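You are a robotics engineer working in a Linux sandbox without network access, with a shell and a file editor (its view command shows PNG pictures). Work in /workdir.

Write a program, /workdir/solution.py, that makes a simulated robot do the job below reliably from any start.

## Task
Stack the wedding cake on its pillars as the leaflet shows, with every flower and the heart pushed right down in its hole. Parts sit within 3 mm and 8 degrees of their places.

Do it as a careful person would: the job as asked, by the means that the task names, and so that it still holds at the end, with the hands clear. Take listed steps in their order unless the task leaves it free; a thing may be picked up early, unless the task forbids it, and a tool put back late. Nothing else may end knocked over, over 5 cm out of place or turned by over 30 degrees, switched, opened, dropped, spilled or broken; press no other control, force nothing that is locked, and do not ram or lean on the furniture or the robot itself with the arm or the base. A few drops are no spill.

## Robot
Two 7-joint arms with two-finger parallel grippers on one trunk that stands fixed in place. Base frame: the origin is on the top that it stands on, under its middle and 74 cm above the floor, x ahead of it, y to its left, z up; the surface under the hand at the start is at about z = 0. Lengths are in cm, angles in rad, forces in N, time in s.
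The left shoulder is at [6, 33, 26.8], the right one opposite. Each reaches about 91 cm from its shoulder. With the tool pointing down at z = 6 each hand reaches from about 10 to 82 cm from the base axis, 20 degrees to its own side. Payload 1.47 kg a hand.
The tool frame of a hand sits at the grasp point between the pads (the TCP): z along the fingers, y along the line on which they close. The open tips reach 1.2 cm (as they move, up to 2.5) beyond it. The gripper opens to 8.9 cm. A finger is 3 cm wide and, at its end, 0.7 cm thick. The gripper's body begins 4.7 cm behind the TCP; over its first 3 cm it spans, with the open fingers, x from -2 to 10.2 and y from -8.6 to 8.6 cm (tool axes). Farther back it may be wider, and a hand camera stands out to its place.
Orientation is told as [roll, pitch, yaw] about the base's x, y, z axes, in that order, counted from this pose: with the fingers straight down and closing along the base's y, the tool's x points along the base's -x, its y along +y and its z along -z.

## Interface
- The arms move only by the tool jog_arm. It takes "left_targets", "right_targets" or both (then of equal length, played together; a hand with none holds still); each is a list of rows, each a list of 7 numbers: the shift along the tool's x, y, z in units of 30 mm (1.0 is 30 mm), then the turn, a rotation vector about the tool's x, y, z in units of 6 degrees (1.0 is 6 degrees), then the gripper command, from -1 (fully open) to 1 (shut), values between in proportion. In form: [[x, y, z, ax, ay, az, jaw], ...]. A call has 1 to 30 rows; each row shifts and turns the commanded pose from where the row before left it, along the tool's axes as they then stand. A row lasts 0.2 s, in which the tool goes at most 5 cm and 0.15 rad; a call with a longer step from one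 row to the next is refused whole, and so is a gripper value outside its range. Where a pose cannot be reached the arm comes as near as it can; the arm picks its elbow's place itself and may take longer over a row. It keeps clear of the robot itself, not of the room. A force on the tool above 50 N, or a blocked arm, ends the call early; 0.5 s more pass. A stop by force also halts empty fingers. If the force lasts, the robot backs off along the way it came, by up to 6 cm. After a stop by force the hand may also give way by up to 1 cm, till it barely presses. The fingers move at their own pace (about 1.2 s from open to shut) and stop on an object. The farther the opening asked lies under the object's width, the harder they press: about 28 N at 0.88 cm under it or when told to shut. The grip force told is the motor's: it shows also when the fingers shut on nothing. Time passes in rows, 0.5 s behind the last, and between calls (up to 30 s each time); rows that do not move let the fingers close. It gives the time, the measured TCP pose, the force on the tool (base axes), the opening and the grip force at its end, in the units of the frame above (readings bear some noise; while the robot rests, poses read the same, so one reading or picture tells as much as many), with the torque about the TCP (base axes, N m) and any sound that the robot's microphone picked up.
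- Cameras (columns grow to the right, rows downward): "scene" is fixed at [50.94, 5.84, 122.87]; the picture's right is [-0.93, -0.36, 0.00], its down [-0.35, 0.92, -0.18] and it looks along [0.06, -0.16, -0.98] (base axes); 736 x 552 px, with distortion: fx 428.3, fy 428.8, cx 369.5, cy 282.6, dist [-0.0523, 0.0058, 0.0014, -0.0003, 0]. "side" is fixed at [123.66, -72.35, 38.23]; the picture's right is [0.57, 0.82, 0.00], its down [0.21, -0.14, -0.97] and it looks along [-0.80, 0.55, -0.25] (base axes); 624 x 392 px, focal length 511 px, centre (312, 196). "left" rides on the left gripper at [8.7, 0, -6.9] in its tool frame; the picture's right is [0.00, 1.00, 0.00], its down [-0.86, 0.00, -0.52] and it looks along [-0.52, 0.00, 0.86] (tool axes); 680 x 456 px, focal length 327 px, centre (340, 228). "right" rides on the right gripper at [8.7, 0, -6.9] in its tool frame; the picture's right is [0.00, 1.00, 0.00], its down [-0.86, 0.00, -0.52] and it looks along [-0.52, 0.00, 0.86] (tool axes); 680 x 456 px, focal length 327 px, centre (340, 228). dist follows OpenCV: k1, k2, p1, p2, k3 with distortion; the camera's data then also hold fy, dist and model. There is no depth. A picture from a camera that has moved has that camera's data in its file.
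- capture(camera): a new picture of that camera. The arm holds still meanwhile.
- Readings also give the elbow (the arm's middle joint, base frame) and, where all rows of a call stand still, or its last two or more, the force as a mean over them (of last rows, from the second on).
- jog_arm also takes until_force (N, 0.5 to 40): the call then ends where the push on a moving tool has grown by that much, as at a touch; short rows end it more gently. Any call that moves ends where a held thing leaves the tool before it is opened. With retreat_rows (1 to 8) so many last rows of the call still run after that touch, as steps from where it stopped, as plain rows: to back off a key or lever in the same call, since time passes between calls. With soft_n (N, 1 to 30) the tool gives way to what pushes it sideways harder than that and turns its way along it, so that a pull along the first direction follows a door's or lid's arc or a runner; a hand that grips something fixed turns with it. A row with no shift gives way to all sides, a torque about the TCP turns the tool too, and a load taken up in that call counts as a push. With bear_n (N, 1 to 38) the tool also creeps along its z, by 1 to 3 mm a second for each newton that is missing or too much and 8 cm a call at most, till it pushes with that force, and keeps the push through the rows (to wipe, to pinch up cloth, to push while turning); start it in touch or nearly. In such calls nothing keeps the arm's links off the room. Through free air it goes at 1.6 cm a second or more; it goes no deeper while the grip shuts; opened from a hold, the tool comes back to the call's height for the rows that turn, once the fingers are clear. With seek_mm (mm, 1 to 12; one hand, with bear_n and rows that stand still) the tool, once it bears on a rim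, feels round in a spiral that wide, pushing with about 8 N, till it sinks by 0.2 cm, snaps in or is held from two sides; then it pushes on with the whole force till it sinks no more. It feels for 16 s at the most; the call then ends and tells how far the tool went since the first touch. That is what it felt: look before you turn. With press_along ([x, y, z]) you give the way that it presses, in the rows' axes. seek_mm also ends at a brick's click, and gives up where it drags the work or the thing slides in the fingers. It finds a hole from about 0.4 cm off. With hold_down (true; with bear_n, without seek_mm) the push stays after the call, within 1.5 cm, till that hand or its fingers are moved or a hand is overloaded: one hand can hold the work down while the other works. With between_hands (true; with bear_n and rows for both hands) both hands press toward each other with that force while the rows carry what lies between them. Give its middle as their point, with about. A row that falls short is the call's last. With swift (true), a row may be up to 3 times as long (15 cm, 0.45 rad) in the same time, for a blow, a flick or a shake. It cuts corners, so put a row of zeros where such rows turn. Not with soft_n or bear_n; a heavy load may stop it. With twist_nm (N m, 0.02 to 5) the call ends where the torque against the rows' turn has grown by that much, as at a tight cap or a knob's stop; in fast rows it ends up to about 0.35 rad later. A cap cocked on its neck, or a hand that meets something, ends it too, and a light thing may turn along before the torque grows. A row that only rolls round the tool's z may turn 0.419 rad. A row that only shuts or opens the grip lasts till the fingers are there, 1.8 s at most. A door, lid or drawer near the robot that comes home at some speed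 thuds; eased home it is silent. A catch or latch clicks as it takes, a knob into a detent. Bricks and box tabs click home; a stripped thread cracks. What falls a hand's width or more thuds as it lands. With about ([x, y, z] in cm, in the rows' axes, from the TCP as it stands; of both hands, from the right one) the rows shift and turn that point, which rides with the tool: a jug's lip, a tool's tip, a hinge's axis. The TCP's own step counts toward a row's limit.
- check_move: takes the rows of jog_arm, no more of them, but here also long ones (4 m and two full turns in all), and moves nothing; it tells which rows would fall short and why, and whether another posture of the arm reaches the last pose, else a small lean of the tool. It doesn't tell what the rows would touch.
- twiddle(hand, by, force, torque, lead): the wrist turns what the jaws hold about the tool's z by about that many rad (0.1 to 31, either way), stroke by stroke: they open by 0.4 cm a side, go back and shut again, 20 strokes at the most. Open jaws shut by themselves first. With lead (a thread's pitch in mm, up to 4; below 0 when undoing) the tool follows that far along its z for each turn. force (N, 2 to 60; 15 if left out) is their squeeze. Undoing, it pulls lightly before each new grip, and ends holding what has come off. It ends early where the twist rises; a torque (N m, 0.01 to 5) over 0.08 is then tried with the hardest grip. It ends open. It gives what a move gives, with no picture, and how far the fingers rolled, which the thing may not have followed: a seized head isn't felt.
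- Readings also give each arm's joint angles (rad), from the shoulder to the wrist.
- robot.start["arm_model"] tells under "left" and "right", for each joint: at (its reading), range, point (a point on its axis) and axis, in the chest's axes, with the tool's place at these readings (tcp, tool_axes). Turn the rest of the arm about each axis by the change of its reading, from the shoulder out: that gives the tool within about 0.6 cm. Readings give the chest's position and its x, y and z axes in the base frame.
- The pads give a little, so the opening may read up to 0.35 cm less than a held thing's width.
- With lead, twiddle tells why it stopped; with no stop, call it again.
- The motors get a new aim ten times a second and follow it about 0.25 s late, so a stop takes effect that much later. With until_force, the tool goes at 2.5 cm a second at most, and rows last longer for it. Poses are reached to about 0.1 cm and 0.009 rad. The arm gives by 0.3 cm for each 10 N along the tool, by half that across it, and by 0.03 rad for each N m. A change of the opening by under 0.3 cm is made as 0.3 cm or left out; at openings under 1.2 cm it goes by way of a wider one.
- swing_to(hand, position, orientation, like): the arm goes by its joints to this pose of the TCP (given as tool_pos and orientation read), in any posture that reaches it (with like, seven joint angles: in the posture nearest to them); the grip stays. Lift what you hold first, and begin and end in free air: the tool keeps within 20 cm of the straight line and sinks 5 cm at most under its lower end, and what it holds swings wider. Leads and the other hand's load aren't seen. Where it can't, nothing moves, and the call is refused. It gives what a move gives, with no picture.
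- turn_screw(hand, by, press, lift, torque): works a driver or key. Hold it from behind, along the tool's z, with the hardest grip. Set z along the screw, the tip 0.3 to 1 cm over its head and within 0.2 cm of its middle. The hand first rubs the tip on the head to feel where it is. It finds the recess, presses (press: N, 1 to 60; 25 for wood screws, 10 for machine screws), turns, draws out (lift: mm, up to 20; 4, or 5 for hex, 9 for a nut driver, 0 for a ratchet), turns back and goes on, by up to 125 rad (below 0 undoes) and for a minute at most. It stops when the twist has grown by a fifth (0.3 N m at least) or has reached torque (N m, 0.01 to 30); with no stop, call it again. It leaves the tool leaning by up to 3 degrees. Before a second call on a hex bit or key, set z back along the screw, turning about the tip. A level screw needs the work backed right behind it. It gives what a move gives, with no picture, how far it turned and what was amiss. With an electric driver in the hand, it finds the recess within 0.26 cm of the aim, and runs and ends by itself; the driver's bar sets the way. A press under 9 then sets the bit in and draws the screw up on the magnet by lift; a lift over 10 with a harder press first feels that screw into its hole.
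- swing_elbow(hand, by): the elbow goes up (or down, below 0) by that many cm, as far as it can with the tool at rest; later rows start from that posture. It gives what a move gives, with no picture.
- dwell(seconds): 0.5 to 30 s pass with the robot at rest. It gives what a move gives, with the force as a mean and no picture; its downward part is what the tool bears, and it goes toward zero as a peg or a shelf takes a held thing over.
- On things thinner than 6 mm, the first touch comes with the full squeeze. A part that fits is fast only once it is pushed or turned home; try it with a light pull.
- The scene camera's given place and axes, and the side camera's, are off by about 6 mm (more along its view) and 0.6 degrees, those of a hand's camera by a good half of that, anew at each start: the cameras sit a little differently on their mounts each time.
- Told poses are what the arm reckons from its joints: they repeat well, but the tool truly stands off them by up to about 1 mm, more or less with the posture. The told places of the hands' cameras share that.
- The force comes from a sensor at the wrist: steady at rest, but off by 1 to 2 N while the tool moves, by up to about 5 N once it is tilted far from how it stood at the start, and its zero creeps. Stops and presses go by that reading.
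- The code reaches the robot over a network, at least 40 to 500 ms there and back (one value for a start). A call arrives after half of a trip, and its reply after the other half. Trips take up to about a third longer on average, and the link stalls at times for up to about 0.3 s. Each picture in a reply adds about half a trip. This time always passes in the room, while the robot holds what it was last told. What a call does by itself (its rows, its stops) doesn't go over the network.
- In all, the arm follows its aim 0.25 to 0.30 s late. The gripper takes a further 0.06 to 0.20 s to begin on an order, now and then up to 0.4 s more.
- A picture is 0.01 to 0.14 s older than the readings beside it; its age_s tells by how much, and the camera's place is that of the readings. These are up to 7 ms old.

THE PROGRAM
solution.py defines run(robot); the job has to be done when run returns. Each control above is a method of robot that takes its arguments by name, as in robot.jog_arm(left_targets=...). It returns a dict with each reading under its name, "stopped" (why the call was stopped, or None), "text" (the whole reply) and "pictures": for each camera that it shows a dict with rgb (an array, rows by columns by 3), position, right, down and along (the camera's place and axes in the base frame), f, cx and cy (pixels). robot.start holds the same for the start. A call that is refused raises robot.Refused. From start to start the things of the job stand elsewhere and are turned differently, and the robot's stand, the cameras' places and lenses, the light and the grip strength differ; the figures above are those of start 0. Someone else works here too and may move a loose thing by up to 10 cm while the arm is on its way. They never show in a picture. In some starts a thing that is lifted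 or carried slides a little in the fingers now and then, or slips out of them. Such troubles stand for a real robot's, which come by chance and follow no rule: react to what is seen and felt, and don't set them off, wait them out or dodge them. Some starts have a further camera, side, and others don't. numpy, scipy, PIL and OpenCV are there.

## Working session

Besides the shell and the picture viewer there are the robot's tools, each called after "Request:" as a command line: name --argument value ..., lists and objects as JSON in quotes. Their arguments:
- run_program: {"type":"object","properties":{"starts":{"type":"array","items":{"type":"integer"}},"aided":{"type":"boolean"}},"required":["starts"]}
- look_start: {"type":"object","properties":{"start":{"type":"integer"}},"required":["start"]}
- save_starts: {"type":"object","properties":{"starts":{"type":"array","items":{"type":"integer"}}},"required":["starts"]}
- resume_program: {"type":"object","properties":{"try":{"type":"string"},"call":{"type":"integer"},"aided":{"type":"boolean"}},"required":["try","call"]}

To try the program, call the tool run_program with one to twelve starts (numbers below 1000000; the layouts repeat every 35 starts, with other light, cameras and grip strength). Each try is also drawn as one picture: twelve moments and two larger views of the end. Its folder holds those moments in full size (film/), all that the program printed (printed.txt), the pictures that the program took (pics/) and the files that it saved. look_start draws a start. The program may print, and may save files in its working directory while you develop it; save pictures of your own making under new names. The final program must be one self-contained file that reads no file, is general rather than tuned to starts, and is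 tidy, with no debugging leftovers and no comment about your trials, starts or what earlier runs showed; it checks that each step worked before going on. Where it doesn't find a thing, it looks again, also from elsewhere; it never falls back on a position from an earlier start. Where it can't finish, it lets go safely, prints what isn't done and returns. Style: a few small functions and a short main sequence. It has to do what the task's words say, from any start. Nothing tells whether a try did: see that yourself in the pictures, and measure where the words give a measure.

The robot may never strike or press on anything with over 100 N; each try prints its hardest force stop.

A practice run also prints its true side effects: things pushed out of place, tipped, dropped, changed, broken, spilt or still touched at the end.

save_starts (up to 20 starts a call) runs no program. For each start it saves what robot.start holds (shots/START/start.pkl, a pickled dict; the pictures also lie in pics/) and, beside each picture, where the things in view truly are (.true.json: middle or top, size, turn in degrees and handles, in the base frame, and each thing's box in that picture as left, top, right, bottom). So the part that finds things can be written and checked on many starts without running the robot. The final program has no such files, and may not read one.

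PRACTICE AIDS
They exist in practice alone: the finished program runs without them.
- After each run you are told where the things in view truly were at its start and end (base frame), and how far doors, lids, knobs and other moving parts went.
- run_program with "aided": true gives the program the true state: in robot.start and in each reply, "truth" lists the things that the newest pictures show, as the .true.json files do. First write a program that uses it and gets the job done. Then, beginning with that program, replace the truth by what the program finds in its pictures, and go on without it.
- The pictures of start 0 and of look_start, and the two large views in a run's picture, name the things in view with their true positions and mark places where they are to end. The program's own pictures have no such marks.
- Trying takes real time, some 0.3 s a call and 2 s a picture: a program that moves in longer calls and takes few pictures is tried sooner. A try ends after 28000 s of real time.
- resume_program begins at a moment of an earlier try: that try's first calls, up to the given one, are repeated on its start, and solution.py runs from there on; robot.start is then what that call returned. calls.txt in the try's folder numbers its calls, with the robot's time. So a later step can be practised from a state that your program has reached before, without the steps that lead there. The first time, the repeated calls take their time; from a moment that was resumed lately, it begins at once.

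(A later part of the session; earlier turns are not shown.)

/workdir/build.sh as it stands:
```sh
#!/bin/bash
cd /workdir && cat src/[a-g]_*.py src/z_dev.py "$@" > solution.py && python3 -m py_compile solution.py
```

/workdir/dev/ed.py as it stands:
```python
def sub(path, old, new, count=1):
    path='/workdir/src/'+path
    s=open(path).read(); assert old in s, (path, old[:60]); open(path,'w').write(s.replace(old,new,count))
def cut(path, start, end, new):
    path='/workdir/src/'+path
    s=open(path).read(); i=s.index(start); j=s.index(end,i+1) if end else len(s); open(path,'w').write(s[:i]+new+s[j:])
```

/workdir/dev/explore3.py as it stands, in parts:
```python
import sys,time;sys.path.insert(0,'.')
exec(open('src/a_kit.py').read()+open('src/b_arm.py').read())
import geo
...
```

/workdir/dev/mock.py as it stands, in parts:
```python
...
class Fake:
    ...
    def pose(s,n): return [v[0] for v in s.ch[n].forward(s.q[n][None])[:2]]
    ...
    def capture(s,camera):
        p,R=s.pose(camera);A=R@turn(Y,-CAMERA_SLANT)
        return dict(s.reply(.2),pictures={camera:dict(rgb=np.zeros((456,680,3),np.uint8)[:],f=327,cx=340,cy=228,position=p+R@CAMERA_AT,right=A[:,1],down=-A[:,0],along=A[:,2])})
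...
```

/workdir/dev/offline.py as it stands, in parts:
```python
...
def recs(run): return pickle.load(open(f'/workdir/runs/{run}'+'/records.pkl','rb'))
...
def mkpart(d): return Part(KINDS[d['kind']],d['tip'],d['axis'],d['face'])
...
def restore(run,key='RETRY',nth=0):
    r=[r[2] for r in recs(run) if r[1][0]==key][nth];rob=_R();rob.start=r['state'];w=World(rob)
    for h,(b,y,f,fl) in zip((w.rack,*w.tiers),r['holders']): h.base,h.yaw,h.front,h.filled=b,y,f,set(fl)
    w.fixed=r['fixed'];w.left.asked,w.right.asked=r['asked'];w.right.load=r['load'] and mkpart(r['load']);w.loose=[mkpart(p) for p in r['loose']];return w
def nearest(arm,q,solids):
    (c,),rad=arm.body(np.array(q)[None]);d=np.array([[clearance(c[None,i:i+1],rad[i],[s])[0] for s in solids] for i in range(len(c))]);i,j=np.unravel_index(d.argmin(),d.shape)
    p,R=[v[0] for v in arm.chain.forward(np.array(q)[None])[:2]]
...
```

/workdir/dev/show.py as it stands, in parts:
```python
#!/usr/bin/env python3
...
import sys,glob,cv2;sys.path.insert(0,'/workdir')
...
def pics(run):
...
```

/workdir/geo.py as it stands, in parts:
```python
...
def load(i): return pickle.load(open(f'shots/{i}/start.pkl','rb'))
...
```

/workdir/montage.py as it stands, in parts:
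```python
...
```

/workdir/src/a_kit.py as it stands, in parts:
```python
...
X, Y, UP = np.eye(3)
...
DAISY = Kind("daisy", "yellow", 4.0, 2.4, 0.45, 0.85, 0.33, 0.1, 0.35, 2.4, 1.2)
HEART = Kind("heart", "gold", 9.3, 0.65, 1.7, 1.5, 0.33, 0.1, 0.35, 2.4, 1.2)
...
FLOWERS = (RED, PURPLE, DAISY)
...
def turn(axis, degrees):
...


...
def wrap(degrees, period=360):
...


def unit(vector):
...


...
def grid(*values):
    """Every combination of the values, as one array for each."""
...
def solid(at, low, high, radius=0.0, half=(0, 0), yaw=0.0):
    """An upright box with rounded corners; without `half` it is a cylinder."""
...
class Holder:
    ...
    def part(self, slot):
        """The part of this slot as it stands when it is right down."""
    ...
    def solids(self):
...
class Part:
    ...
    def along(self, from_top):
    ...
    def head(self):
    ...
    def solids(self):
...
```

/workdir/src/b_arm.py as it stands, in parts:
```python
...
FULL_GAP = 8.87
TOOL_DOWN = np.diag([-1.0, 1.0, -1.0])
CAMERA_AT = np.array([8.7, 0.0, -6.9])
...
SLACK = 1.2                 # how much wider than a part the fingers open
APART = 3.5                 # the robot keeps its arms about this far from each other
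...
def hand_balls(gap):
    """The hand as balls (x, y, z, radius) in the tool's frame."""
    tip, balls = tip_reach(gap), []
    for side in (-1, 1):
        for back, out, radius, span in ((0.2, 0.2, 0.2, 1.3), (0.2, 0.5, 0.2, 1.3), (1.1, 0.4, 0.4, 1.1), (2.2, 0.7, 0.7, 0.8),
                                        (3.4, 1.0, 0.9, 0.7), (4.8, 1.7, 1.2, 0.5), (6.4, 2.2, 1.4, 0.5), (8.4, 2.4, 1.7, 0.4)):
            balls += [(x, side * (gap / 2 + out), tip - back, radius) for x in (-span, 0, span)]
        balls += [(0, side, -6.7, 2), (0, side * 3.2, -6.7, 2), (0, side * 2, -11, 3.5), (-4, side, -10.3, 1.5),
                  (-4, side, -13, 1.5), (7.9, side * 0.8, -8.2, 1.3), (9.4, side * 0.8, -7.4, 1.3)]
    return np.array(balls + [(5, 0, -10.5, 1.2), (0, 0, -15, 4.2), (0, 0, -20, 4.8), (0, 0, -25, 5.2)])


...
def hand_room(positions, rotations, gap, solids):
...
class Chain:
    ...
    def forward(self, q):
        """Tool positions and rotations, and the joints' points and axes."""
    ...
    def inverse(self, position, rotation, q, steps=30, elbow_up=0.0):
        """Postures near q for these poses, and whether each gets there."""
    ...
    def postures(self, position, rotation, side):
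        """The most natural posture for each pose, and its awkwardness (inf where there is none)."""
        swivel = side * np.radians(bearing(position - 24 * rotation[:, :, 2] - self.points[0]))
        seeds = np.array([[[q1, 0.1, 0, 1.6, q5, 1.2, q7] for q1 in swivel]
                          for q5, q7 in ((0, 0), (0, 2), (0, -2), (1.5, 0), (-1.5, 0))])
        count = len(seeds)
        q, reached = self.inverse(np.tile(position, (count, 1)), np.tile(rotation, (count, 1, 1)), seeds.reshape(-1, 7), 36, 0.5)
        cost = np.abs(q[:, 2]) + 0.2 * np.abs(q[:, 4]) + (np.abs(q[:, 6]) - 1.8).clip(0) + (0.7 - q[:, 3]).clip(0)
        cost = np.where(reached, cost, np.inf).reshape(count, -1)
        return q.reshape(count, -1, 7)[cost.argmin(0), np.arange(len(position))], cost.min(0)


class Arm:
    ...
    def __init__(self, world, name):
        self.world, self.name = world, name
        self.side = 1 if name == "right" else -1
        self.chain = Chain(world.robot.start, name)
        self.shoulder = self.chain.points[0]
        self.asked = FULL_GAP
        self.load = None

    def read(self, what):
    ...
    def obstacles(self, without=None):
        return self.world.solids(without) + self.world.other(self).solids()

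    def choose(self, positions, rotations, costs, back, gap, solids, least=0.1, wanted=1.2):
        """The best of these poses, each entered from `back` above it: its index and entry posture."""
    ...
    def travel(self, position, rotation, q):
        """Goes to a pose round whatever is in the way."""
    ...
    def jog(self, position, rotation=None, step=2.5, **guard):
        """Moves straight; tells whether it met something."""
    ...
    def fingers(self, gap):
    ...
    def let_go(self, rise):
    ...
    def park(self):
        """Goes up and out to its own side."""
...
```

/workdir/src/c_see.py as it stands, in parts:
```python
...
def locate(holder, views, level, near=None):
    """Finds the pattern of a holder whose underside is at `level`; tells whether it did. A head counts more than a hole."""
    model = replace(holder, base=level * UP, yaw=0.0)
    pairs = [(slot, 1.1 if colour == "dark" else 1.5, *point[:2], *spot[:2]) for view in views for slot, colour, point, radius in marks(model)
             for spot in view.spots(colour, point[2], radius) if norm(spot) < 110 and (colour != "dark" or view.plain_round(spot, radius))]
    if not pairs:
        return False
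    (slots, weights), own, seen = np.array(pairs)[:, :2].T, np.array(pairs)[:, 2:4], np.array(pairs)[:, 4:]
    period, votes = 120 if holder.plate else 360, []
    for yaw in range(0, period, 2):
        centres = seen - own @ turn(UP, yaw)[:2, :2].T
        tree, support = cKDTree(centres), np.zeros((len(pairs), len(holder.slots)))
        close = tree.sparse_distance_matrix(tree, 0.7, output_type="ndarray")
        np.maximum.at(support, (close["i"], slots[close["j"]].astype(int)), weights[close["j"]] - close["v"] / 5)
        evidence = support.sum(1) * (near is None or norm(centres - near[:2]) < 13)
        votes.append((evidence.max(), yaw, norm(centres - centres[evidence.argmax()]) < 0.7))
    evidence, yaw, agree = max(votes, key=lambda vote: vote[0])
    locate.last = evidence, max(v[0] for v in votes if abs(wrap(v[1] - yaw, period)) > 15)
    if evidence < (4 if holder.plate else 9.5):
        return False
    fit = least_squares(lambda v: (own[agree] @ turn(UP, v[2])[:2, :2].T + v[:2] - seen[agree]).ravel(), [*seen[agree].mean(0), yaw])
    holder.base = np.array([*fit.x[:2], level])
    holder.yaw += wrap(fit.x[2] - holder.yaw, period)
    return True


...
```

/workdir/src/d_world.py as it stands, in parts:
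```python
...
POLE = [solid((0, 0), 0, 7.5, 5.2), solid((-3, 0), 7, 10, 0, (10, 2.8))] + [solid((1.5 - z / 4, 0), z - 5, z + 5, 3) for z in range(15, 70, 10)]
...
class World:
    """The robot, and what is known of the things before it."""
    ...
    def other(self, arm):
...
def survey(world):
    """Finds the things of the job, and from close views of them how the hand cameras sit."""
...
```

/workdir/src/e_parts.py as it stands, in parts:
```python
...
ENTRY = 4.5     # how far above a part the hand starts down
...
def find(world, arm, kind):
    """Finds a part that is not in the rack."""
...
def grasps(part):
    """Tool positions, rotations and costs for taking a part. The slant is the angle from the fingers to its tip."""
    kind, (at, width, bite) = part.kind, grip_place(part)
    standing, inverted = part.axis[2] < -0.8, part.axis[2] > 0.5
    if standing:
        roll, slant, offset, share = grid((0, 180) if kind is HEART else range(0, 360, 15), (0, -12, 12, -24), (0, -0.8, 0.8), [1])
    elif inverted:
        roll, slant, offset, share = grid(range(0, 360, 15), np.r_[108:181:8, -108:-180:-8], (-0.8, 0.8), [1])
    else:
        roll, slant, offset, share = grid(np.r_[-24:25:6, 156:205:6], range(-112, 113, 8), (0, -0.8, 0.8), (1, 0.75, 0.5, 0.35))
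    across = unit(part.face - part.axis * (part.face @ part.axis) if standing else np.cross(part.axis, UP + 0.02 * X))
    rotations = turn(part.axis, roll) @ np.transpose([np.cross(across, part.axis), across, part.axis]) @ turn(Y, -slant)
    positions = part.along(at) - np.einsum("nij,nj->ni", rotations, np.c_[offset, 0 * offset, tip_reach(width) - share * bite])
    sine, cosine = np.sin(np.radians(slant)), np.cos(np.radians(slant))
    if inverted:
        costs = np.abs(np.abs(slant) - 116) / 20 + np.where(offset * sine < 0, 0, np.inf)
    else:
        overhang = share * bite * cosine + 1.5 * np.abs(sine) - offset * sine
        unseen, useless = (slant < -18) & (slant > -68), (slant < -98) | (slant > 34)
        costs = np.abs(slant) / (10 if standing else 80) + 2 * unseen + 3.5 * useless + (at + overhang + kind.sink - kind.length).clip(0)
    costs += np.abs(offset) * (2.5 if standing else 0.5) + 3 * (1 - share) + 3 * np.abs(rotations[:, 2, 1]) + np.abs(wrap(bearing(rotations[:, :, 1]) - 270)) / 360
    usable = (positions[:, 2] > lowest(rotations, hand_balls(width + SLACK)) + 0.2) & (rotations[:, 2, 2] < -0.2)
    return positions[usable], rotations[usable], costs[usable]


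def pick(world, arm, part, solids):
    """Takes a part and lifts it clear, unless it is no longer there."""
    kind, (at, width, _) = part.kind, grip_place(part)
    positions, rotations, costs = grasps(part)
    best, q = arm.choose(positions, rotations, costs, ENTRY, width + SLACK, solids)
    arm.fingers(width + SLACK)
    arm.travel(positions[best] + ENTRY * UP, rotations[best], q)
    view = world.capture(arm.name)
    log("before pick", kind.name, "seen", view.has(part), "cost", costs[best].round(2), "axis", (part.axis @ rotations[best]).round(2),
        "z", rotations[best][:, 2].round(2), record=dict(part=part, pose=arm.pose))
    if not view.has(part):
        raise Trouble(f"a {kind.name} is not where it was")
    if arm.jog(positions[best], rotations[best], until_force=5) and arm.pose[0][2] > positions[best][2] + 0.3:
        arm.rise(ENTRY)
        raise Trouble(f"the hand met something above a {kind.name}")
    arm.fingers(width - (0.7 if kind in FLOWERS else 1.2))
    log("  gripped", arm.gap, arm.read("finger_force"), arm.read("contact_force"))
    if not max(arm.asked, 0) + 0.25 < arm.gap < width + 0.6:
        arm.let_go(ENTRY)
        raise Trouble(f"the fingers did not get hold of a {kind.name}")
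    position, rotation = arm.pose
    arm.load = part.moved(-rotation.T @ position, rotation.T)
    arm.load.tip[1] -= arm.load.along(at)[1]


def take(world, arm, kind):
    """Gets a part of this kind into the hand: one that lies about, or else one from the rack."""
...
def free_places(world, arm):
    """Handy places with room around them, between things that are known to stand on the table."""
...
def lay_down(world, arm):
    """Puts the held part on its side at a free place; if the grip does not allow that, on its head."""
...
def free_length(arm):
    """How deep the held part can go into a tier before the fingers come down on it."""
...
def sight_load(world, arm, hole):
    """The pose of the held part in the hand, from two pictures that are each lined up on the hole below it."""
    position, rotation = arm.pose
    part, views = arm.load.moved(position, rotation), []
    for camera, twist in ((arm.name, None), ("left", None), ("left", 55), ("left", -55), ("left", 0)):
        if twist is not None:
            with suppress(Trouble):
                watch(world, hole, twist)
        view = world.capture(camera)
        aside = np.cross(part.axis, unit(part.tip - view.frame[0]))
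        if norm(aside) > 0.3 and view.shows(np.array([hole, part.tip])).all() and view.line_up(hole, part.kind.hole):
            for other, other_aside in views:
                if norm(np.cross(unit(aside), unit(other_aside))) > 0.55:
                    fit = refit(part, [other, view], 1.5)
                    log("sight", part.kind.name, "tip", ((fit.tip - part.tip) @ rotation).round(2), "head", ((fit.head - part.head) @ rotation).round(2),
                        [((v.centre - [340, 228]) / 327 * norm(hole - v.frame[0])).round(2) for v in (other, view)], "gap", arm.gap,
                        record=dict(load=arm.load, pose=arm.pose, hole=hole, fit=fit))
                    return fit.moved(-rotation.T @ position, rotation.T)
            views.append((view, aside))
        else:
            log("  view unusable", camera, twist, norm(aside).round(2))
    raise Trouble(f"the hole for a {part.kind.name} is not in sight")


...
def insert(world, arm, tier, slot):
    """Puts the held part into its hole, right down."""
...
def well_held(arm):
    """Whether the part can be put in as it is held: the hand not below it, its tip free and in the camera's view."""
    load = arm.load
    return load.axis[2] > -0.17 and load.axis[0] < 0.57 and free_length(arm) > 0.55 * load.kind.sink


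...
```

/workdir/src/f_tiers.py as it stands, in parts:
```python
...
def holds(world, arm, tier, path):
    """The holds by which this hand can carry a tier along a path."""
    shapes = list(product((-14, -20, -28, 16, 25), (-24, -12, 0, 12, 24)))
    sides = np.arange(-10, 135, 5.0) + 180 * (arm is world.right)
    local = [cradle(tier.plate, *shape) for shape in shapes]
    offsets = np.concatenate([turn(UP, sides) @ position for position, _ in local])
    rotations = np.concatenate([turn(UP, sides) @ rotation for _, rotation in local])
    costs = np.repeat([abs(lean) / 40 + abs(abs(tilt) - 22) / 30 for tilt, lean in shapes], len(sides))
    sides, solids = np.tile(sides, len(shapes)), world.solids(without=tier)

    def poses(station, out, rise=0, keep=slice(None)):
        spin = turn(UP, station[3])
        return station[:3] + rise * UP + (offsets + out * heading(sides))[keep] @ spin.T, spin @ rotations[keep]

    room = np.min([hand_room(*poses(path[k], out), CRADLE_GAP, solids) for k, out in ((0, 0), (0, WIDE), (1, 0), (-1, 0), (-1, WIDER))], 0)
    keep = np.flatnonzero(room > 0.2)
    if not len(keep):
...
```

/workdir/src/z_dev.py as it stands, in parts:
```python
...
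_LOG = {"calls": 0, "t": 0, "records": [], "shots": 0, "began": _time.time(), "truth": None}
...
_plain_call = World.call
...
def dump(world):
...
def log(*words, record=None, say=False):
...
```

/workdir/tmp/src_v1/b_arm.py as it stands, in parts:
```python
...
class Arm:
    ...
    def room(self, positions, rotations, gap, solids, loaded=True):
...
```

```bash
cd /workdir && ./build.sh && cat > tmp/q11.py <<'E'
exec(open('/workdir/dev/offline.py').read())
w=restore('015_start87','RETRY',0);a=w.right
print(w.left.chain.points.round(1), w.left.chain.zero)
base = np.array([1.0, -0.15, 0.1, 2.1, -0.3, 0.9, 0.8])
tests=[([1.39, 0.3, 0.04, 2.04, -0.45, 0.58, 1.08],1,'no 2.6/3.5'),([1.39, 0.3, 0.04, 2.04, -0.45, 0.58, 1.08],.8,'ok'),([1.31, 0.26, 0.1, 2.02, -0.44, 0.62, 1.05],1,'no .4/1.4'),([1.31, 0.26, 0.1, 2.02, -0.44, 0.62, 1.05],.8,'ok'),
([1.42, 0.21, 0.07, 2.17, -0.47, 0.54, 1.08],1,'no 3.8/4.2'),([1.42, 0.21, 0.07, 2.17, -0.47, 0.54, 1.08],.8,'ok'),([1.24, 0.04, 0.16, 2.12, -0.34, 0.75, 0.86],1,'ok'),([1.26, 0.12, 0.16, 2.15, -0.41, 0.64, 0.97],1,'ok')]
a.load=None;w.state['right_finger_gap']=5
ped=[solid(w.left.shoulder,0,w.left.shoulder[2]+5,5.5)]
for g,s,n in tests:
    q=base+(np.array(g)-base)*s
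    p,R=[v[0] for v in a.chain.forward(q[None])[:2]]
    print(n,p.round(1),nearest(a,q,ped),'cam',(p+R@CAMERA_AT).round(1),nearest(a,q,POLE))
w=restore('015_start75','RETRY',0);a=w.right
q=a.read('joint angles');print(q,w.left.read('joint angles'),w.left.pose[0])
print(nearest(a,q,w.solids()[1:]),nearest(a,q,w.left.solids()),nearest(a,q,w.fixed[1:]))
print(a.chain.forward(q[None])[2][0].round(1))
print(np.round(w.fixed,1))
r=[r for r in recs('015_start75') if r[1][0]=='before pick'][-1];print(r[2]['pose'])
g=np.array([0.12, -0.51, 0.28, 3.11, 0.81, 0.25, 2.25]);print(a.chain.forward(g[None])[2][0].round(1),nearest(a,g,w.solids()),nearest(a,g,w.solids()[1:]))
print(free_places(w,a))
E
python3 tmp/q11.py
```

```text
[[ 6.  33.  26.8]
 [ 6.  33.  26.8]
 [ 0.4 38.  55.1]
 [ 3.8 34.2 56.5]
 [26.8  8.4 62.8]
 [26.8  8.4 62.8]
 [31.9  2.8 53.1]] [ 0.72745 -0.25744  0.11222  1.86715  0.02862  1.53065 -2.30663]
no 2.6/3.5 [17.  23.  13.1] (2.65, [0.0, -4.9, -6.1], [6.0, 33.0, 0.0, 31.8, 5.5]) cam [21.5 26.7 22.5] (9.68, [-10.9, 16.8, -37.1], [-7.2, 0.0, 30.0, 40.0, 3.0])
ok [21.  21.3 16.8] (6.47, [-0.4, -4.9, -6.1], [6.0, 33.0, 0.0, 31.8, 5.5]) cam [25.5 24.7 26.4] (11.77, [-8.0, 11.7, -30.5], [-7.2, 0.0, 30.0, 40.0, 3.0])
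no .4/1.4 [18.5 23.1 15.8] (3.58, [-0.4, -4.9, -6.1], [6.0, 33.0, 0.0, 31.8, 5.5]) cam [23.  26.6 25.3] (10.68, [-7.7, 11.7, -30.6], [-7.2, 0.0, 30.0, 40.0, 3.0])
ok [22.1 21.2 19. ] (7.41, [-0.4, -4.9, -6.1], [6.0, 33.0, 0.0, 31.8, 5.5]) cam [26.6 24.4 28.6] (12.62, [-8.4, 11.6, -30.2], [-7.2, 0.0, 30.0, 40.0, 3.0])
no 3.8/4.2 [13.  20.4 13. ] (3.4, [0.4, -4.9, -6.1], [6.0, 33.0, 0.0, 31.8, 5.5]) cam [17.1 24.5 22.4] (7.16, [-7.1, 11.5, -31.1], [-7.2, 0.0, 30.0, 40.0, 3.0])
ok [17.7 19.5 16.6] (5.89, [0.4, -4.9, -6.1], [6.0, 33.0, 0.0, 31.8, 5.5]) cam [22.  23.2 26.1] (9.76, [-7.9, 11.5, -30.7], [-7.2, 0.0, 30.0, 40.0, 3.0])
ok [18.6 18.2 21.5] (7.39, [0.4, -4.9, -6.1], [6.0, 33.0, 0.0, 31.8, 5.5]) cam [22.7 22.4 30.9] (11.06, [-10.1, 10.8, -29.7], [-7.2, 0.0, 30.0, 40.0, 3.0])
ok [17.3 19.3 17.4] (5.84, [0.4, -4.9, -6.1], [6.0, 33.0, 0.0, 31.8, 5.5]) cam [21.5 23.3 26.9] (9.79, [-8.6, 11.2, -30.5], [-7.2, 0.0, 30.0, 40.0, 3.0])
[-0.157  0.969  0.129  1.419 -1.381 -0.431  0.897] [ 0.648 -0.044  0.086  1.585  0.002  1.143  0.002] [47.28 -4.35 46.29]
(4.2, [-2.6, -9.0, -56.4], [36.4, -61.2, 0.0, 30.0, 1.0]) (19.85, [-2.6, -9.0, -56.4], [41.5, -8.1, 46.3, 56.1, 4.9]) (4.2, [-2.6, -9.0, -56.4], [36.4, -61.2, 0.0, 30.0, 1.0])
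[[  6.  -33.   26.8]
 [  6.  -33.   26.8]
 [ 29.9 -36.8  43.4]
 [ 32.9 -36.6  39.1]
 [ 62.1 -36.9  19.7]
 [ 62.1 -36.9  19.7]
 [ 68.4 -26.5  18.1]]
[[  0.    0.   -9.   -1.  200.    0.    0.    0. ]
 [-36.  -36.    0.   70.    0.    6.5  90.    0.8]
 [  0.    0.    0.    7.5   5.2   0.    0.    0. ]
 [ -3.    0.    7.   10.    0.   10.    2.8   0. ]
 [ -2.2   0.   10.   20.    3.    0.    0.    0. ]
 [ -4.8   0.   20.   30.    3.    0.    0.    0. ]
 [ -7.2   0.   30.   40.    3.    0.    0.    0. ]
 [ -9.8   0.   40.   50.    3.    0.    0.    0. ]
 [-12.2   0.   50.   60.    3.    0.    0.    0. ]
 [-14.8   0.   60.   70.    3.    0.    0.    0. ]
 [  6.   33.    0.   31.8   5.5   0.    0.    0. ]
 [  6.  -33.    0.   31.8   5.5   0.    0.    0. ]
 [ 49.6 -52.9   0.    3.    1.    4.5  22.4  -2.6]
 [ 48.1 -53.8   0.    6.    1.    4.5  22.4  -2.6]
 [ 46.6 -54.7   0.    9.    1.    4.5  22.4  -2.6]
 [ 45.2 -55.7   0.   12.    1.    4.5  22.4  -2.6]
 [ 43.7 -56.6   0.   15.    1.    4.5  22.4  -2.6]
 [ 42.2 -57.5   0.   18.    1.    4.5  22.4  -2.6]
 [ 40.8 -58.4   0.   21.    1.    4.5  22.4  -2.6]
 [ 39.3 -59.3   0.   24.    1.    4.5  22.4  -2.6]
 [ 37.8 -60.2   0.   27.    1.    4.5  22.4  -2.6]
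 [ 36.4 -61.2   0.   30.    1.    4.5  22.4  -2.6]
 [ 34.9 -62.1   0.   30.5   1.    4.5  22.4  -2.6]
 [ 22.3   6.9   0.    4.    6.    0.    0.    0. ]
 [ 24.7  27.    0.    4.    4.    0.    0.    0. ]]
(array([ 79.23, -20.37,   8.97]), array([[ 0.4842282 ,  0.5001224 ,  0.71791409],
       [ 0.27698873, -0.86595023,  0.41642219],
       [ 0.82993993, -0.00278925, -0.55784579]]))
[[  6.  -33.   26.8]
 [  6.  -33.   26.8]
 [ -8.2 -34.7  52.4]
 [ -4.  -32.7  54.9]
 [ 19.5 -27.5  29.3]
 [ 19.5 -27.5  29.3]
 [ 29.2 -28.7  21.8]] (-0.94, [8.0, 7.7, -32.6], [6.0, -33.0, 0.0, 31.8, 5.5]) (-0.94, [8.0, 7.7, -32.6], [6.0, -33.0, 0.0, 31.8, 5.5])
[[ 37.         -24.18717918   0.        ]
 [ 43.         -24.18717918   0.        ]
 [ 31.         -15.18717918   0.        ]
 [ 34.         -21.18717918   0.        ]
 [ 37.         -21.18717918   0.        ]]
```

```bash
cd /workdir && cat > tmp/e.py <<'E'
import sys;sys.path.insert(0,'dev')
from ed import sub,cut
# pedestal of the other arm
sub('b_arm.py','''        self.asked = FULL_GAP
        self.load = None
''','''        self.pedestal = solid(self.shoulder, 0, self.shoulder[2] + 5 + APART, 7.2 + APART)
        self.asked = FULL_GAP
        self.load = None
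        self.failed_grasps = []
''')
sub('b_arm.py','''        return self.world.solids(without) + self.world.other(self).solids()''','''        other = self.world.other(self)
        return self.world.solids(without) + other.solids() + [other.pedestal]''')
sub('f_tiers.py','''np.tile(sides, len(shapes)), world.solids(without=tier)''','''np.tile(sides, len(shapes)), world.solids(without=tier) + [world.other(arm).pedestal]''')
# underside of the hand
sub('b_arm.py','''(-4, side, -10.3, 1.5),
                  (-4, side, -13, 1.5),''','''(-4, side, -10.3, 2.1),
                  (-4, side, -13, 2.1),''')
# elbow cost
sub('b_arm.py','''(0.7 - q[:, 3]).clip(0)
''','''(np.abs(q[:, 3] - 1.75) - 1.05).clip(0) * (1 + 4 * (q[:, 3] > 2))
''')
# twisted grasps
cut('e_parts.py','''    if standing:
        roll, slant, offset, share = grid''','''    across = unit(''','''    if standing:
        options = (0, 180) if kind is HEART else range(0, 360, 15), (0, -12, 12, -24), (0, -0.8, 0.8), [1], [0]
    elif inverted:
        options = range(0, 360, 15), np.r_[108:181:8, -108:-180:-8], (-0.8, 0.8), [1], [0]
    else:
        options = np.r_[-24:25:6, 156:205:6], range(-112, 113, 8), (0, -0.8, 0.8), (1, 0.75, 0.5, 0.35), (0, -30, 30) if kind in FLOWERS else [0]
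    roll, slant, offset, share, skew = grid(*options)
''')
sub('e_parts.py','''rotations = turn(part.axis, roll) @ np.transpose''','''rotations = turn(UP, skew) @ turn(part.axis, roll) @ np.transpose''')
sub('e_parts.py','''(at + overhang + kind.sink - kind.length).clip(0)
''','''(at + overhang + kind.sink - kind.length).clip(0)
        costs = np.select([skew == 0, offset * sine > 0.4], [costs, np.abs(slant) / 80 + 7], np.inf)
''')
sub('e_parts.py','''    best, q = arm.choose(positions, rotations, costs, ENTRY, width + SLACK, solids)
    arm.fingers(width + SLACK)
''','''    costs += 4 * sum(np.einsum("nij,ij->n", rotations, failed) > 2.85 for failed in arm.failed_grasps)
    best, q = arm.choose(positions, rotations, costs, ENTRY, width + SLACK, solids)
    arm.failed_grasps.append(rotations[best])
    arm.fingers(width + SLACK)
''')
sub('e_parts.py','''    arm.load.tip[1] -= arm.load.along(at)[1]
''','''    arm.load.tip[1] -= arm.load.along(at)[1]
    arm.failed_grasps.clear()
''')
sub('e_parts.py','''    return load.axis[2] > -0.17 and load.axis[0] < 0.57 and''','''    return load.axis[2] > -0.17 and load.axis[0] < 0.57 and abs(load.axis[1]) < 0.3 and''')
sub('g_run.py','''    with suppress(Trouble):
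        if world.right.load:
            lay_down(world, world.right)
''','''    """Puts down what is held, at a free place or else straight below, and takes both hands away."""
    with suppress(Trouble):
        if world.right.load:
            lay_down(world, world.right)
    with suppress(Trouble):
        if world.right.load:
            world.right.jog(world.right.pose[0] * [1, 1, 0], step=1, until_force=3)
            world.right.let_go(ENTRY)
''')
sub('c_see.py','''    locate.last = evidence, max(v[0] for v in votes if abs(wrap(v[1] - yaw, period)) > 15)
''','')
E
python3 tmp/e.py && ./build.sh && cat > tmp/q12.py <<'E'
exec(open('/workdir/dev/offline.py').read())
for run in ('015_start87','015_start91'):
    w=restore(run,'RETRY',0);a=w.right
    p=[r for r in recs(run) if r[1][0]=='examine' and r[2]['part']][-1][2]['part'];part=mkpart(p);w.loose=[];a.load=None
    print(run,part.head.round(1),part.axis.round(2))
    P,R,C=grasps(part);print(len(C),np.isfinite(C).sum())
    for k in range(3):
        t=time.time()
        try: b,q=a.choose(P,R,C,ENTRY,3.6,a.obstacles())
        except Trouble as e: print(e);break
        print('cost',C[b].round(2),'axis',(part.axis@R[b]).round(2),'z',R[b][:,2].round(2),'room',hand_room(P[b:b+1],R[b:b+1],3.6,a.obstacles()[1:]).round(2),'P',P[b].round(1),q.round(2),round(time.time()-t,1))
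        C=C+4*(np.einsum("nij,ij->n", R, R[b]) > 2.85)
E
python3 tmp/q12.py; cat tmp/q6.py | head -30
```

```text
015_start87 [ 81.2 -24.8   1.1] [ 0.24 -0.91 -0.35]
1191 685
cost 10.52 axis [-0.8   0.45  0.4 ] z [ 0.18 -0.01 -0.98] room [0.19] P [ 81.  -24.    3.2] [ 0.13  1.13 -0.    0.77 -0.04  1.06 -1.1 ] 0.5
cost 10.63 axis [ 0.8  -0.45  0.4 ] z [ 0.18 -0.01 -0.98] room [0.19] P [ 81.  -24.    3.2] [ 0.13  1.13 -0.    0.77 -0.04  1.06  2.04] 0.4
cost 14.52 axis [-0.8   0.45  0.4 ] z [ 0.18 -0.01 -0.98] room [0.19] P [ 81.  -24.    3.2] [ 0.13  1.13 -0.    0.77 -0.04  1.06 -1.1 ] 0.4
015_start91 [ 76.3 -19.2   1.1] [ 0.98  0.21 -0.06]
1032 556
cost 5.05 axis [1.   0.   0.03] z [-0.03 -0.   -1.  ] room [4.2] P [ 75.6 -19.4   2.8] [ 0.19  1.16  0.    0.68  0.    1.33 -0.02] 0.2
cost 6.23 axis [0.9  0.   0.44] z [ 0.37  0.08 -0.93] room [3.23] P [ 75.6 -19.4   3. ] [ 0.19  0.75  0.    1.55  0.02  0.45 -0.03] 0.2
cost 6.01 axis [0.64 0.   0.77] z [ 0.71  0.15 -0.69] room [1.04] P [ 75.6 -19.4   3. ] [ 0.16  0.75  0.02  1.86 -0.04 -0.28  0.01] 0.2
import sys;sys.argv=sys.argv[:1]+sys.argv[1:]
src=open('/workdir/dev/mock.py').read().split("if __name__")[0]
src=src.replace("s.notes.append(f'short {n} {p.round()}')","s.notes.append(f'{s.t:.0f}s short {n} {p.round()} err {norm(s.pose(n)[0]-p):.2f} q {q[0].round(2)}')")
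exec(src)
def only_stack(r):
    w=World(r);b,m,t=w.tiers
    try:
        survey(w)
        for lo,hi in((b,m),(m,t)):
            lo.filled=set(range(6));watch(w,lo.hole(5));w.rack.filled-=set(w.rack.slots_for(lo.slots[0][0])+w.rack.slots_for(lo.slots[3][0]));remeasure(w,lo,w.right)
            stack(w,hi,lo)
    except Trouble as e:
        import traceback;log('TROUBLE',traceback.format_exc()[-400:])
for i in map(int,sys.argv[1:]):
    lines,r,t=mock(i,main=only_stack)
    print(i,round(r.least,1),[l.split('spin')[1] for l in lines if 'carry' in l and 'spin' in l][::3],[l for l in lines if 'order' in l],r.notes[:1],r.notes[-1:],[l for l in lines if 'TROUBLE' in l or 'CRASH' in l],flush=True)
```

```bash
cd /workdir && cat > tmp/q12.py <<'E'
exec(open('/workdir/dev/offline.py').read())
src=open('/workdir/src/e_parts.py').read()
w=restore('015_start87','RETRY',0);a=w.right
p=[r for r in recs('015_start87') if r[1][0]=='examine' and r[2]['part']][-1][2]['part'];part=mkpart(p);w.loose=[];a.load=None
print(w.rack.base,w.rack.yaw)
for sk in ('(0,-20,20)','(0,-30,30)','(0,-40,40)','(0,-50,50)'):
    exec(src.replace('(0, -30, 30)',sk))
    P,R,C=grasps(part);ok=np.isfinite(C);P,R,C=P[ok],R[ok],C[ok]
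    q,aw=a.chain.postures(P,R,1);room=hand_room(P,R,3.6,a.obstacles()[1:]);q2,re=a.chain.inverse(P+ENTRY*UP,R,q,10);ok=np.isfinite(aw)&re
    for b in np.argsort(-room*ok)[:3]:
        w.state['right_finger_gap']=3.6
        print(sk,'cost',C[b].round(2),'axis',(part.axis@R[b]).round(2),'z',R[b][:,2].round(2),'room',room[b].round(2),P[b].round(1),nearest(a,q[b],a.obstacles()[1:]))
E
python3 tmp/q12.py; python3 dev/show.py 015_start87 3 0.6 $(python3 - <<'E'
import pickle
r=pickle.load(open('/workdir/runs/015_start87/records.pkl','rb'))
n=[x[0] for x in r if x[1][0]=='examine' and x[2]['part']][-1]
print(n-2,n-1,n)
E
)
```

```text
[ 65.0571359  -28.23582921   0.        ] 135.2050790077093
(0,-20,20) cost 3.46 axis [-0.95 -0.    0.31] z [-0.13  0.01 -0.99] room -0.56 [ 81.4 -24.8   3.2] (-2.2, [-1.1, -2.2, 1.3], [65.1, -28.2, 0.0, 3.6, 0.0])
(0,-20,20) cost 3.98 axis [-0.98 -0.    0.17] z [-0.16  0.14 -0.98] room -0.69 [ 81.5 -25.1   3.3] (-2.12, [-1.1, -2.2, 1.3], [65.1, -28.2, 0.0, 3.6, 0.0])
(0,-20,20) cost 3.55 axis [-0.98 -0.    0.17] z [-0.16  0.14 -0.98] room -0.31 [ 81.3 -24.4   3.3] (-2.14, [-1.1, -2.2, 1.3], [65.1, -28.2, 0.0, 3.6, 0.0])
(0,-30,30) cost 10.63 axis [ 0.8  -0.45  0.4 ] z [ 0.18 -0.01 -0.98] room 0.19 [ 81.  -24.    3.2] (0.19, [0.7, 2.8, -1.0], [65.1, -28.2, 0.0, 3.6, 0.0])
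(0,-30,30) cost 10.52 axis [-0.8   0.45  0.4 ] z [ 0.18 -0.01 -0.98] room 0.19 [ 81.  -24.    3.2] (0.19, [-0.7, -2.8, -1.0], [65.1, -28.2, 0.0, 3.6, 0.0])
(0,-30,30) cost 10.97 axis [-0.8   0.45  0.4 ] z [ 0.18 -0.01 -0.98] room 0.18 [ 81.  -24.    3.3] (0.18, [-0.7, -2.8, -1.0], [65.1, -28.2, 0.0, 3.6, 0.0])
(0,-40,40) cost 11.23 axis [-0.68  0.55  0.48] z [ 0.26 -0.09 -0.96] room 0.61 [ 81.  -23.9   3.3] (0.61, [-0.5, -3.5, -2.4], [65.1, -28.2, 0.0, 3.6, 0.0])
(0,-40,40) cost 11.4 axis [ 0.68 -0.55  0.48] z [ 0.26 -0.09 -0.96] room 0.61 [ 81.  -23.9   3.3] (0.61, [0.5, 3.5, -2.4], [65.1, -28.2, 0.0, 3.6, 0.0])
(0,-40,40) cost 10.66 axis [ 0.7  -0.58  0.42] z [ 0.18 -0.04 -0.98] room 0.58 [ 81.2 -24.    3.2] (0.58, [1.3, 2.3, 2.2], [65.1, -28.2, 0.0, 0.6, 0.7])
(0,-50,50) cost 11.2 axis [-0.55  0.65  0.52] z [ 0.24 -0.14 -0.96] room 1.03 [ 81.1 -23.9   3.3] (1.03, [-1.3, -2.3, 2.2], [65.1, -28.2, 0.0, 0.6, 0.7])
(0,-50,50) cost 11.43 axis [ 0.55 -0.65  0.52] z [ 0.24 -0.14 -0.96] room 1.03 [ 81.1 -23.9   3.3] (1.03, [1.3, 2.3, 2.2], [65.1, -28.2, 0.0, 0.6, 0.7])
(0,-50,50) cost 10.69 axis [ 0.58 -0.68  0.45] z [ 0.17 -0.07 -0.98] room 0.95 [ 81.3 -24.1   3.2] (0.95, [1.3, 2.3, 2.2], [65.1, -28.2, 0.0, 0.6, 0.7])
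```

View /workdir/tmp/m.png

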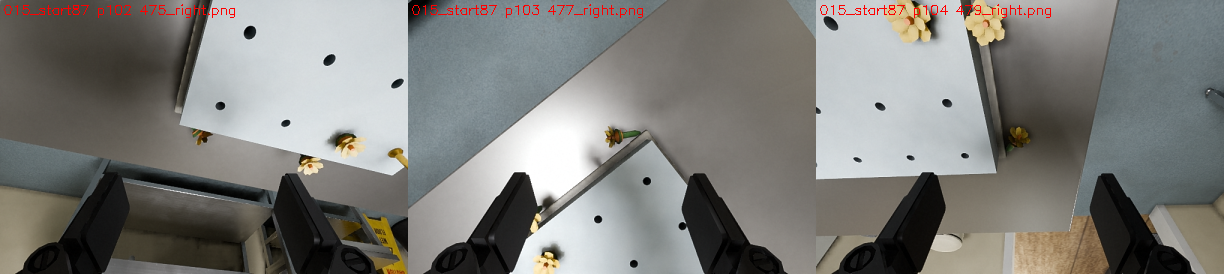

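```bash
cd /workdir && python3 - <<'E'
import sys;sys.path.insert(0,'dev')
from ed import sub,cut
sub('e_parts.py','(0, -30, 30) if kind in FLOWERS','(0, -22, 22, -40, 40) if kind in FLOWERS')
E
cat > tmp/exp2.py <<'E'

def raw(world, arm, q, like=True, note=""):
    p, R = [v[0] for v in arm.chain.forward(np.array(q)[None])[:2]]
    o = Rotation.from_matrix(R @ TOOL_DOWN).as_euler("xyz"); t = _LOG["t"]
    try:
        r = _plain_call(world, "swing_to", hand=arm.name, position=p.tolist(), orientation=o.tolist(), **(dict(like=list(map(float, q))) if like else {}))
        _LOG["t"] = r["t"]
        log("EXP", note, p.round(), "ok", round(r["t"] - t, 1), "dq", (arm.read("joint angles") - q).round(2)); return True
    except world.robot.Refused as e:
        log("EXP", note, p.round(), "REFUSED", str(e)[:200]); return False


def _job(robot):
    w = World(robot); survey(w); a = w.right; b, m, t = w.tiers
    w.left.park()
    if abs(b.base[0] - 49.3) < 0.5 and abs(b.base[1] + 6.15) < .5:
        part = find(w, a, DAISY)
        q = np.array([-0.157, 0.969, 0.129, 1.419, -1.381, -0.431, 0.897])
        R = a.chain.forward(q[None])[1][0]
        P, Rs, C = grasps(part); k = np.argmax(np.einsum("nij,ij->n", Rs, R) - 100 * np.isinf(C))
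        a.fingers(0.66 + SLACK); q0 = a.chain.inverse(P[k][None] + ENTRY * UP, Rs[k][None], q[None])[0][0]
        a.travel(P[k] + ENTRY * UP, Rs[k], q0); log("EXP entry", a.read("joint angles"))
        a.jog(P[k], Rs[k], until_force=5); a.fingers(-0.04); a.rise(5.3); log("EXP held", a.gap, a.pose[0], a.read("joint angles"))
        w.capture("scene")
        quarter = np.array([-0.09, 0.6, 0.17, 1.84, -0.83, -0.26, 1.23])
        for rise in (0, 2, 3, 5, 8):
            a.rise(rise); q1 = a.read("joint angles"); log("EXP at", a.pose[0], q1)
            if raw(w, a, quarter, True, "quarter"): break
            here = a.pose
            if raw(w, a, q1 + (quarter - q1) * .1, True, "tiny"): a.jog(*here)
        for q in ([-0.02, 0.23, 0.21, 2.26, -0.29, -0.09, 1.57], [0.05, -0.14, 0.25, 2.68, 0.26, 0.08, 1.9], [0.085, -0.32, 0.26, 2.9, 0.53, 0.17, 2.07], [0.12, -0.51, 0.28, 3.11, 0.81, 0.25, 2.25]):
            raw(w, a, np.array(q), True, "on")
        return
    for _ in range(6):
        try:
            if not a.load: take(w, a, DAISY)
            elif well_held(a): log("EXP well held", a.load.axis.round(2), free_length(a)); w.capture("right"); break
            else: w.capture("right"); lay_down(w, a)
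        except Trouble as e:
            log("RETRY", repr(e), record=dump(w))
E
./build.sh tmp/exp2.py
```

```text
(no output)
```

Request:
run_program --starts '[75,87,91,4]' --aided true

```text
start 75: the program ran to its end; ended at 75 s after 47 calls; force stops 0; side effects: none; picture: runs/017_start75/film.png
truly, at the start (base frame, cm): bottom cake tier middle [49.3, -6.2, 4.4], turned 135.0 degrees; large sugar rose middle [69.4, -36.6, 3.6], turned 135.0 degrees; large sugar rose middle [65.2, -32.4, 3.6], turned 135.0 degrees; large sugar rose middle [61.0, -28.1, 3.6], turned 135.0 degrees; long cake pillar middle [65.5, -40.6, 7.4], turned 135.0 degrees; long cake pillar middle [61.2, -36.3, 7.4], turned 135.0 degrees; long cake pillar middle [57.0, -32.1, 7.4], turned 135.0 degrees; middle cake tier middle [22.4, 6.8, 7.0], turned 135.0 degrees; small sugar rose middle [73.4, -32.7, 3.4], turned 135.0 degrees; small sugar rose middle [69.2, -28.4, 3.4], turned 135.0 degrees; small sugar rose middle [64.9, -24.2, 3.4], turned 135.0 degrees; short cake pillar middle [60.7, -19.9, 6.6], turned 135.0 degrees; short cake pillar middle [56.7, -23.9, 6.6], turned 135.0 degrees; short cake pillar middle [52.7, -27.9, 6.6], turned 135.0 degrees; top cake tier middle [24.7, 27.0, 6.7], turned 135.0 degrees; yellow sugar daisy middle [80.1, -19.7, 2.0], turned -129.0 degrees
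truly, at the end (base frame, cm): bottom cake tier middle [49.3, -6.2, 4.4], turned 135.0 degrees; large sugar rose middle [69.4, -36.6, 3.6], turned 135.0 degrees; large sugar rose middle [65.2, -32.4, 3.6], turned 135.0 degrees; large sugar rose middle [61.0, -28.1, 3.6], turned 135.0 degrees; long cake pillar middle [65.5, -40.6, 7.4], turned 135.0 degrees; long cake pillar middle [61.2, -36.3, 7.4], turned 135.0 degrees; long cake pillar middle [57.0, -32.1, 7.4], turned 135.0 degrees; middle cake tier middle [22.4, 6.8, 7.0], turned 135.0 degrees; small sugar rose middle [73.4, -32.7, 3.4], turned 135.0 degrees; small sugar rose middle [69.2, -28.4, 3.4], turned 135.0 degrees; small sugar rose middle [64.9, -24.2, 3.4], turned 135.0 degrees; short cake pillar middle [60.7, -19.9, 6.6], turned 135.0 degrees; short cake pillar middle [56.7, -23.9, 6.6], turned 135.0 degrees; short cake pillar middle [52.8, -27.9, 6.6], turned 135.0 degrees; top cake tier middle [24.7, 27.0, 6.7], turned 135.0 degrees; yellow sugar daisy middle [80.1, -19.7, 2.0], turned -129.0 degrees

start 87: the program ran to its end; ended at 97 s after 60 calls; force stops 0; side effects: wc yellow0 is still touched; picture: runs/017_start87/film.png
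truly, at the start (base frame, cm): bottom cake tier middle [46.9, -6.3, 4.4], turned 142.0 degrees; large sugar rose middle [69.4, -36.6, 3.6], turned 135.0 degrees; large sugar rose middle [65.2, -32.4, 3.6], turned 135.0 degrees; large sugar rose middle [61.0, -28.1, 3.6], turned 135.0 degrees; long cake pillar middle [65.5, -40.6, 7.4], turned 135.0 degrees; long cake pillar middle [61.2, -36.3, 7.4], turned 135.0 degrees; long cake pillar middle [57.0, -32.1, 7.4], turned 135.0 degrees; middle cake tier middle [20.4, 8.7, 7.0], turned 132.0 degrees; small sugar rose middle [69.9, -8.8, 2.2], turned -154.0 degrees; small sugar rose middle [69.2, -28.4, 3.4], turned 135.0 degrees; small sugar rose middle [64.9, -24.2, 3.4], turned 135.0 degrees; short cake pillar middle [60.7, -19.9, 6.6], turned 135.0 degrees; short cake pillar middle [56.7, -23.9, 6.6], turned 135.0 degrees; short cake pillar middle [52.7, -27.9, 6.6], turned 135.0 degrees; top cake tier middle [23.8, 28.7, 6.7], turned 132.0 degrees; yellow sugar daisy middle [81.4, -26.2, 0.8], turned -151.0 degrees
truly, at the end (base frame, cm): bottom cake tier middle [46.9, -6.3, 4.4], turned 142.0 degrees; large sugar rose middle [69.4, -36.6, 3.6], turned 135.0 degrees; large sugar rose middle [65.2, -32.4, 3.6], turned 135.0 degrees; large sugar rose middle [61.0, -28.1, 3.6], turned 135.0 degrees; long cake pillar middle [65.5, -40.6, 7.4], turned 135.0 degrees; long cake pillar middle [61.2, -36.3, 7.4], turned 135.0 degrees; long cake pillar middle [57.0, -32.1, 7.4], turned 135.0 degrees; middle cake tier middle [20.4, 8.7, 7.0], turned 132.0 degrees; small sugar rose middle [69.9, -8.8, 2.2], turned -154.0 degrees; small sugar rose middle [69.2, -28.4, 3.4], turned 135.0 degrees; small sugar rose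 middle [64.9, -24.2, 3.4], turned 135.0 degrees; short cake pillar middle [60.7, -19.9, 6.6], turned 135.0 degrees; short cake pillar middle [56.7, -23.9, 6.6], turned 135.0 degrees; short cake pillar middle [52.7, -27.9, 6.6], turned 135.0 degrees; top cake tier middle [23.8, 28.7, 6.7], turned 132.0 degrees; yellow sugar daisy middle [45.1, -36.7, 6.1], turned 147.0 degrees

start 91: the program ran to its end; ended at 104 s after 59 calls; force stops 0; side effects: wc yellow1 is still touched; picture: runs/017_start91/film.png
truly, at the start (base frame, cm): bottom cake tier middle [35.4, -9.8, 4.4], turned 136.0 degrees; large sugar rose middle [62.4, -36.6, 3.6], turned 135.0 degrees; large sugar rose middle [58.1, -32.4, 3.6], turned 135.0 degrees; large sugar rose middle [53.9, -28.1, 3.6], turned 135.0 degrees; long cake pillar middle [58.4, -40.6, 7.4], turned 135.0 degrees; long cake pillar middle [54.2, -36.3, 7.4], turned 135.0 degrees; long cake pillar middle [49.9, -32.1, 7.4], turned 135.0 degrees; middle cake tier middle [16.6, 6.9, 7.0], turned 136.0 degrees; small sugar rose middle [66.3, -32.7, 3.4], turned 135.0 degrees; small sugar rose middle [62.1, -28.4, 3.4], turned 135.0 degrees; small sugar rose middle [57.8, -24.2, 3.4], turned 135.0 degrees; short cake pillar middle [53.6, -19.9, 6.6], turned 135.0 degrees; short cake pillar middle [49.6, -23.9, 6.6], turned 135.0 degrees; short cake pillar middle [45.7, -27.9, 6.6], turned 135.0 degrees; top cake tier middle [19.6, 26.7, 6.7], turned 134.0 degrees; yellow sugar daisy middle [57.2, -10.7, 2.0], turned 59.0 degrees
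truly, at the end (base frame, cm): bottom cake tier middle [35.4, -9.8, 4.4], turned 136.0 degrees; large sugar rose middle [62.4, -36.6, 3.6], turned 135.0 degrees; large sugar rose middle [58.1, -32.4, 3.6], turned 135.0 degrees; large sugar rose middle [53.9, -28.1, 3.6], turned 135.0 degrees; long cake pillar middle [58.4, -40.6, 7.4], turned 135.0 degrees; long cake pillar middle [54.2, -36.3, 7.4], turned 135.0 degrees; long cake pillar middle [49.9, -32.1, 7.4], turned 135.0 degrees; middle cake tier middle [16.6, 6.9, 7.0], turned 136.0 degrees; small sugar rose middle [66.3, -32.7, 3.4], turned 135.0 degrees; small sugar rose middle [62.1, -28.4, 3.4], turned 135.0 degrees; small sugar rose middle [57.8, -24.2, 3.4], turned 135.0 degrees; short cake pillar middle [53.6, -19.9, 6.6], turned 135.0 degrees; short cake pillar middle [49.6, -23.9, 6.6], turned 135.0 degrees; short cake pillar middle [45.7, -27.9, 6.6], turned 135.0 degrees; top cake tier middle [19.6, 26.7, 6.7], turned 134.0 degrees; yellow sugar daisy middle [57.2, -10.7, 2.0], turned 59.0 degrees

start 4: the program ran to its end; ended at 72 s after 43 calls; force stops 0; side effects: wc yellow1 is still touched; picture: runs/017_start4/film.png
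truly, at the start (base frame, cm): bottom cake tier middle [44.5, -9.9, 4.4], turned 139.0 degrees; large sugar rose middle [69.4, -36.6, 3.6], turned 135.0 degrees; large sugar rose middle [65.2, -32.4, 3.6], turned 135.0 degrees; large sugar rose middle [61.0, -28.1, 3.6], turned 135.0 degrees; long cake pillar middle [65.5, -40.6, 7.4], turned 135.0 degrees; long cake pillar middle [61.2, -36.3, 7.4], turned 135.0 degrees; long cake pillar middle [57.0, -32.1, 7.4], turned 135.0 degrees; middle cake tier middle [24.5, 8.0, 7.0], turned 139.0 degrees; small sugar rose middle [73.4, -32.7, 3.4], turned 135.0 degrees; small sugar rose middle [69.2, -28.4, 3.4], turned 135.0 degrees; small sugar rose middle [64.9, -24.2, 3.4], turned 135.0 degrees; short cake pillar middle [60.7, -19.9, 6.6], turned 135.0 degrees; short cake pillar middle [56.7, -23.9, 6.6], turned 135.0 degrees; short cake pillar middle [52.7, -27.9, 6.6], turned 135.0 degrees; top cake tier middle [25.5, 28.3, 6.7], turned 139.0 degrees; yellow sugar daisy middle [77.4, -28.7, 3.2], turned 135.0 degrees
truly, at the end (base frame, cm): bottom cake tier middle [44.5, -9.9, 4.4], turned 139.0 degrees; large sugar rose middle [69.4, -36.6, 3.6], turned 135.0 degrees; large sugar rose middle [65.2, -32.4, 3.6], turned 135.0 degrees; large sugar rose middle [61.0, -28.1, 3.6], turned 135.0 degrees; long cake pillar middle [65.5, -40.6, 7.4], turned 135.0 degrees; long cake pillar middle [61.2, -36.3, 7.4], turned 135.0 degrees; long cake pillar middle [57.0, -32.1, 7.4], turned 135.0 degrees; middle cake tier middle [24.5, 8.0, 7.0], turned 139.0 degrees; small sugar rose middle [73.4, -32.7, 3.4], turned 135.0 degrees; small sugar rose middle [69.2, -28.4, 3.4], turned 135.0 degrees; small sugar rose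 middle [64.9, -24.2, 3.4], turned 135.0 degrees; short cake pillar middle [60.7, -19.9, 6.6], turned 135.0 degrees; short cake pillar middle [56.7, -23.9, 6.6], turned 135.0 degrees; short cake pillar middle [52.7, -27.9, 6.6], turned 135.0 degrees; top cake tier middle [25.5, 28.3, 6.7], turned 139.0 degrees; yellow sugar daisy middle [77.4, -28.7, 3.2], turned 135.0 degrees
```

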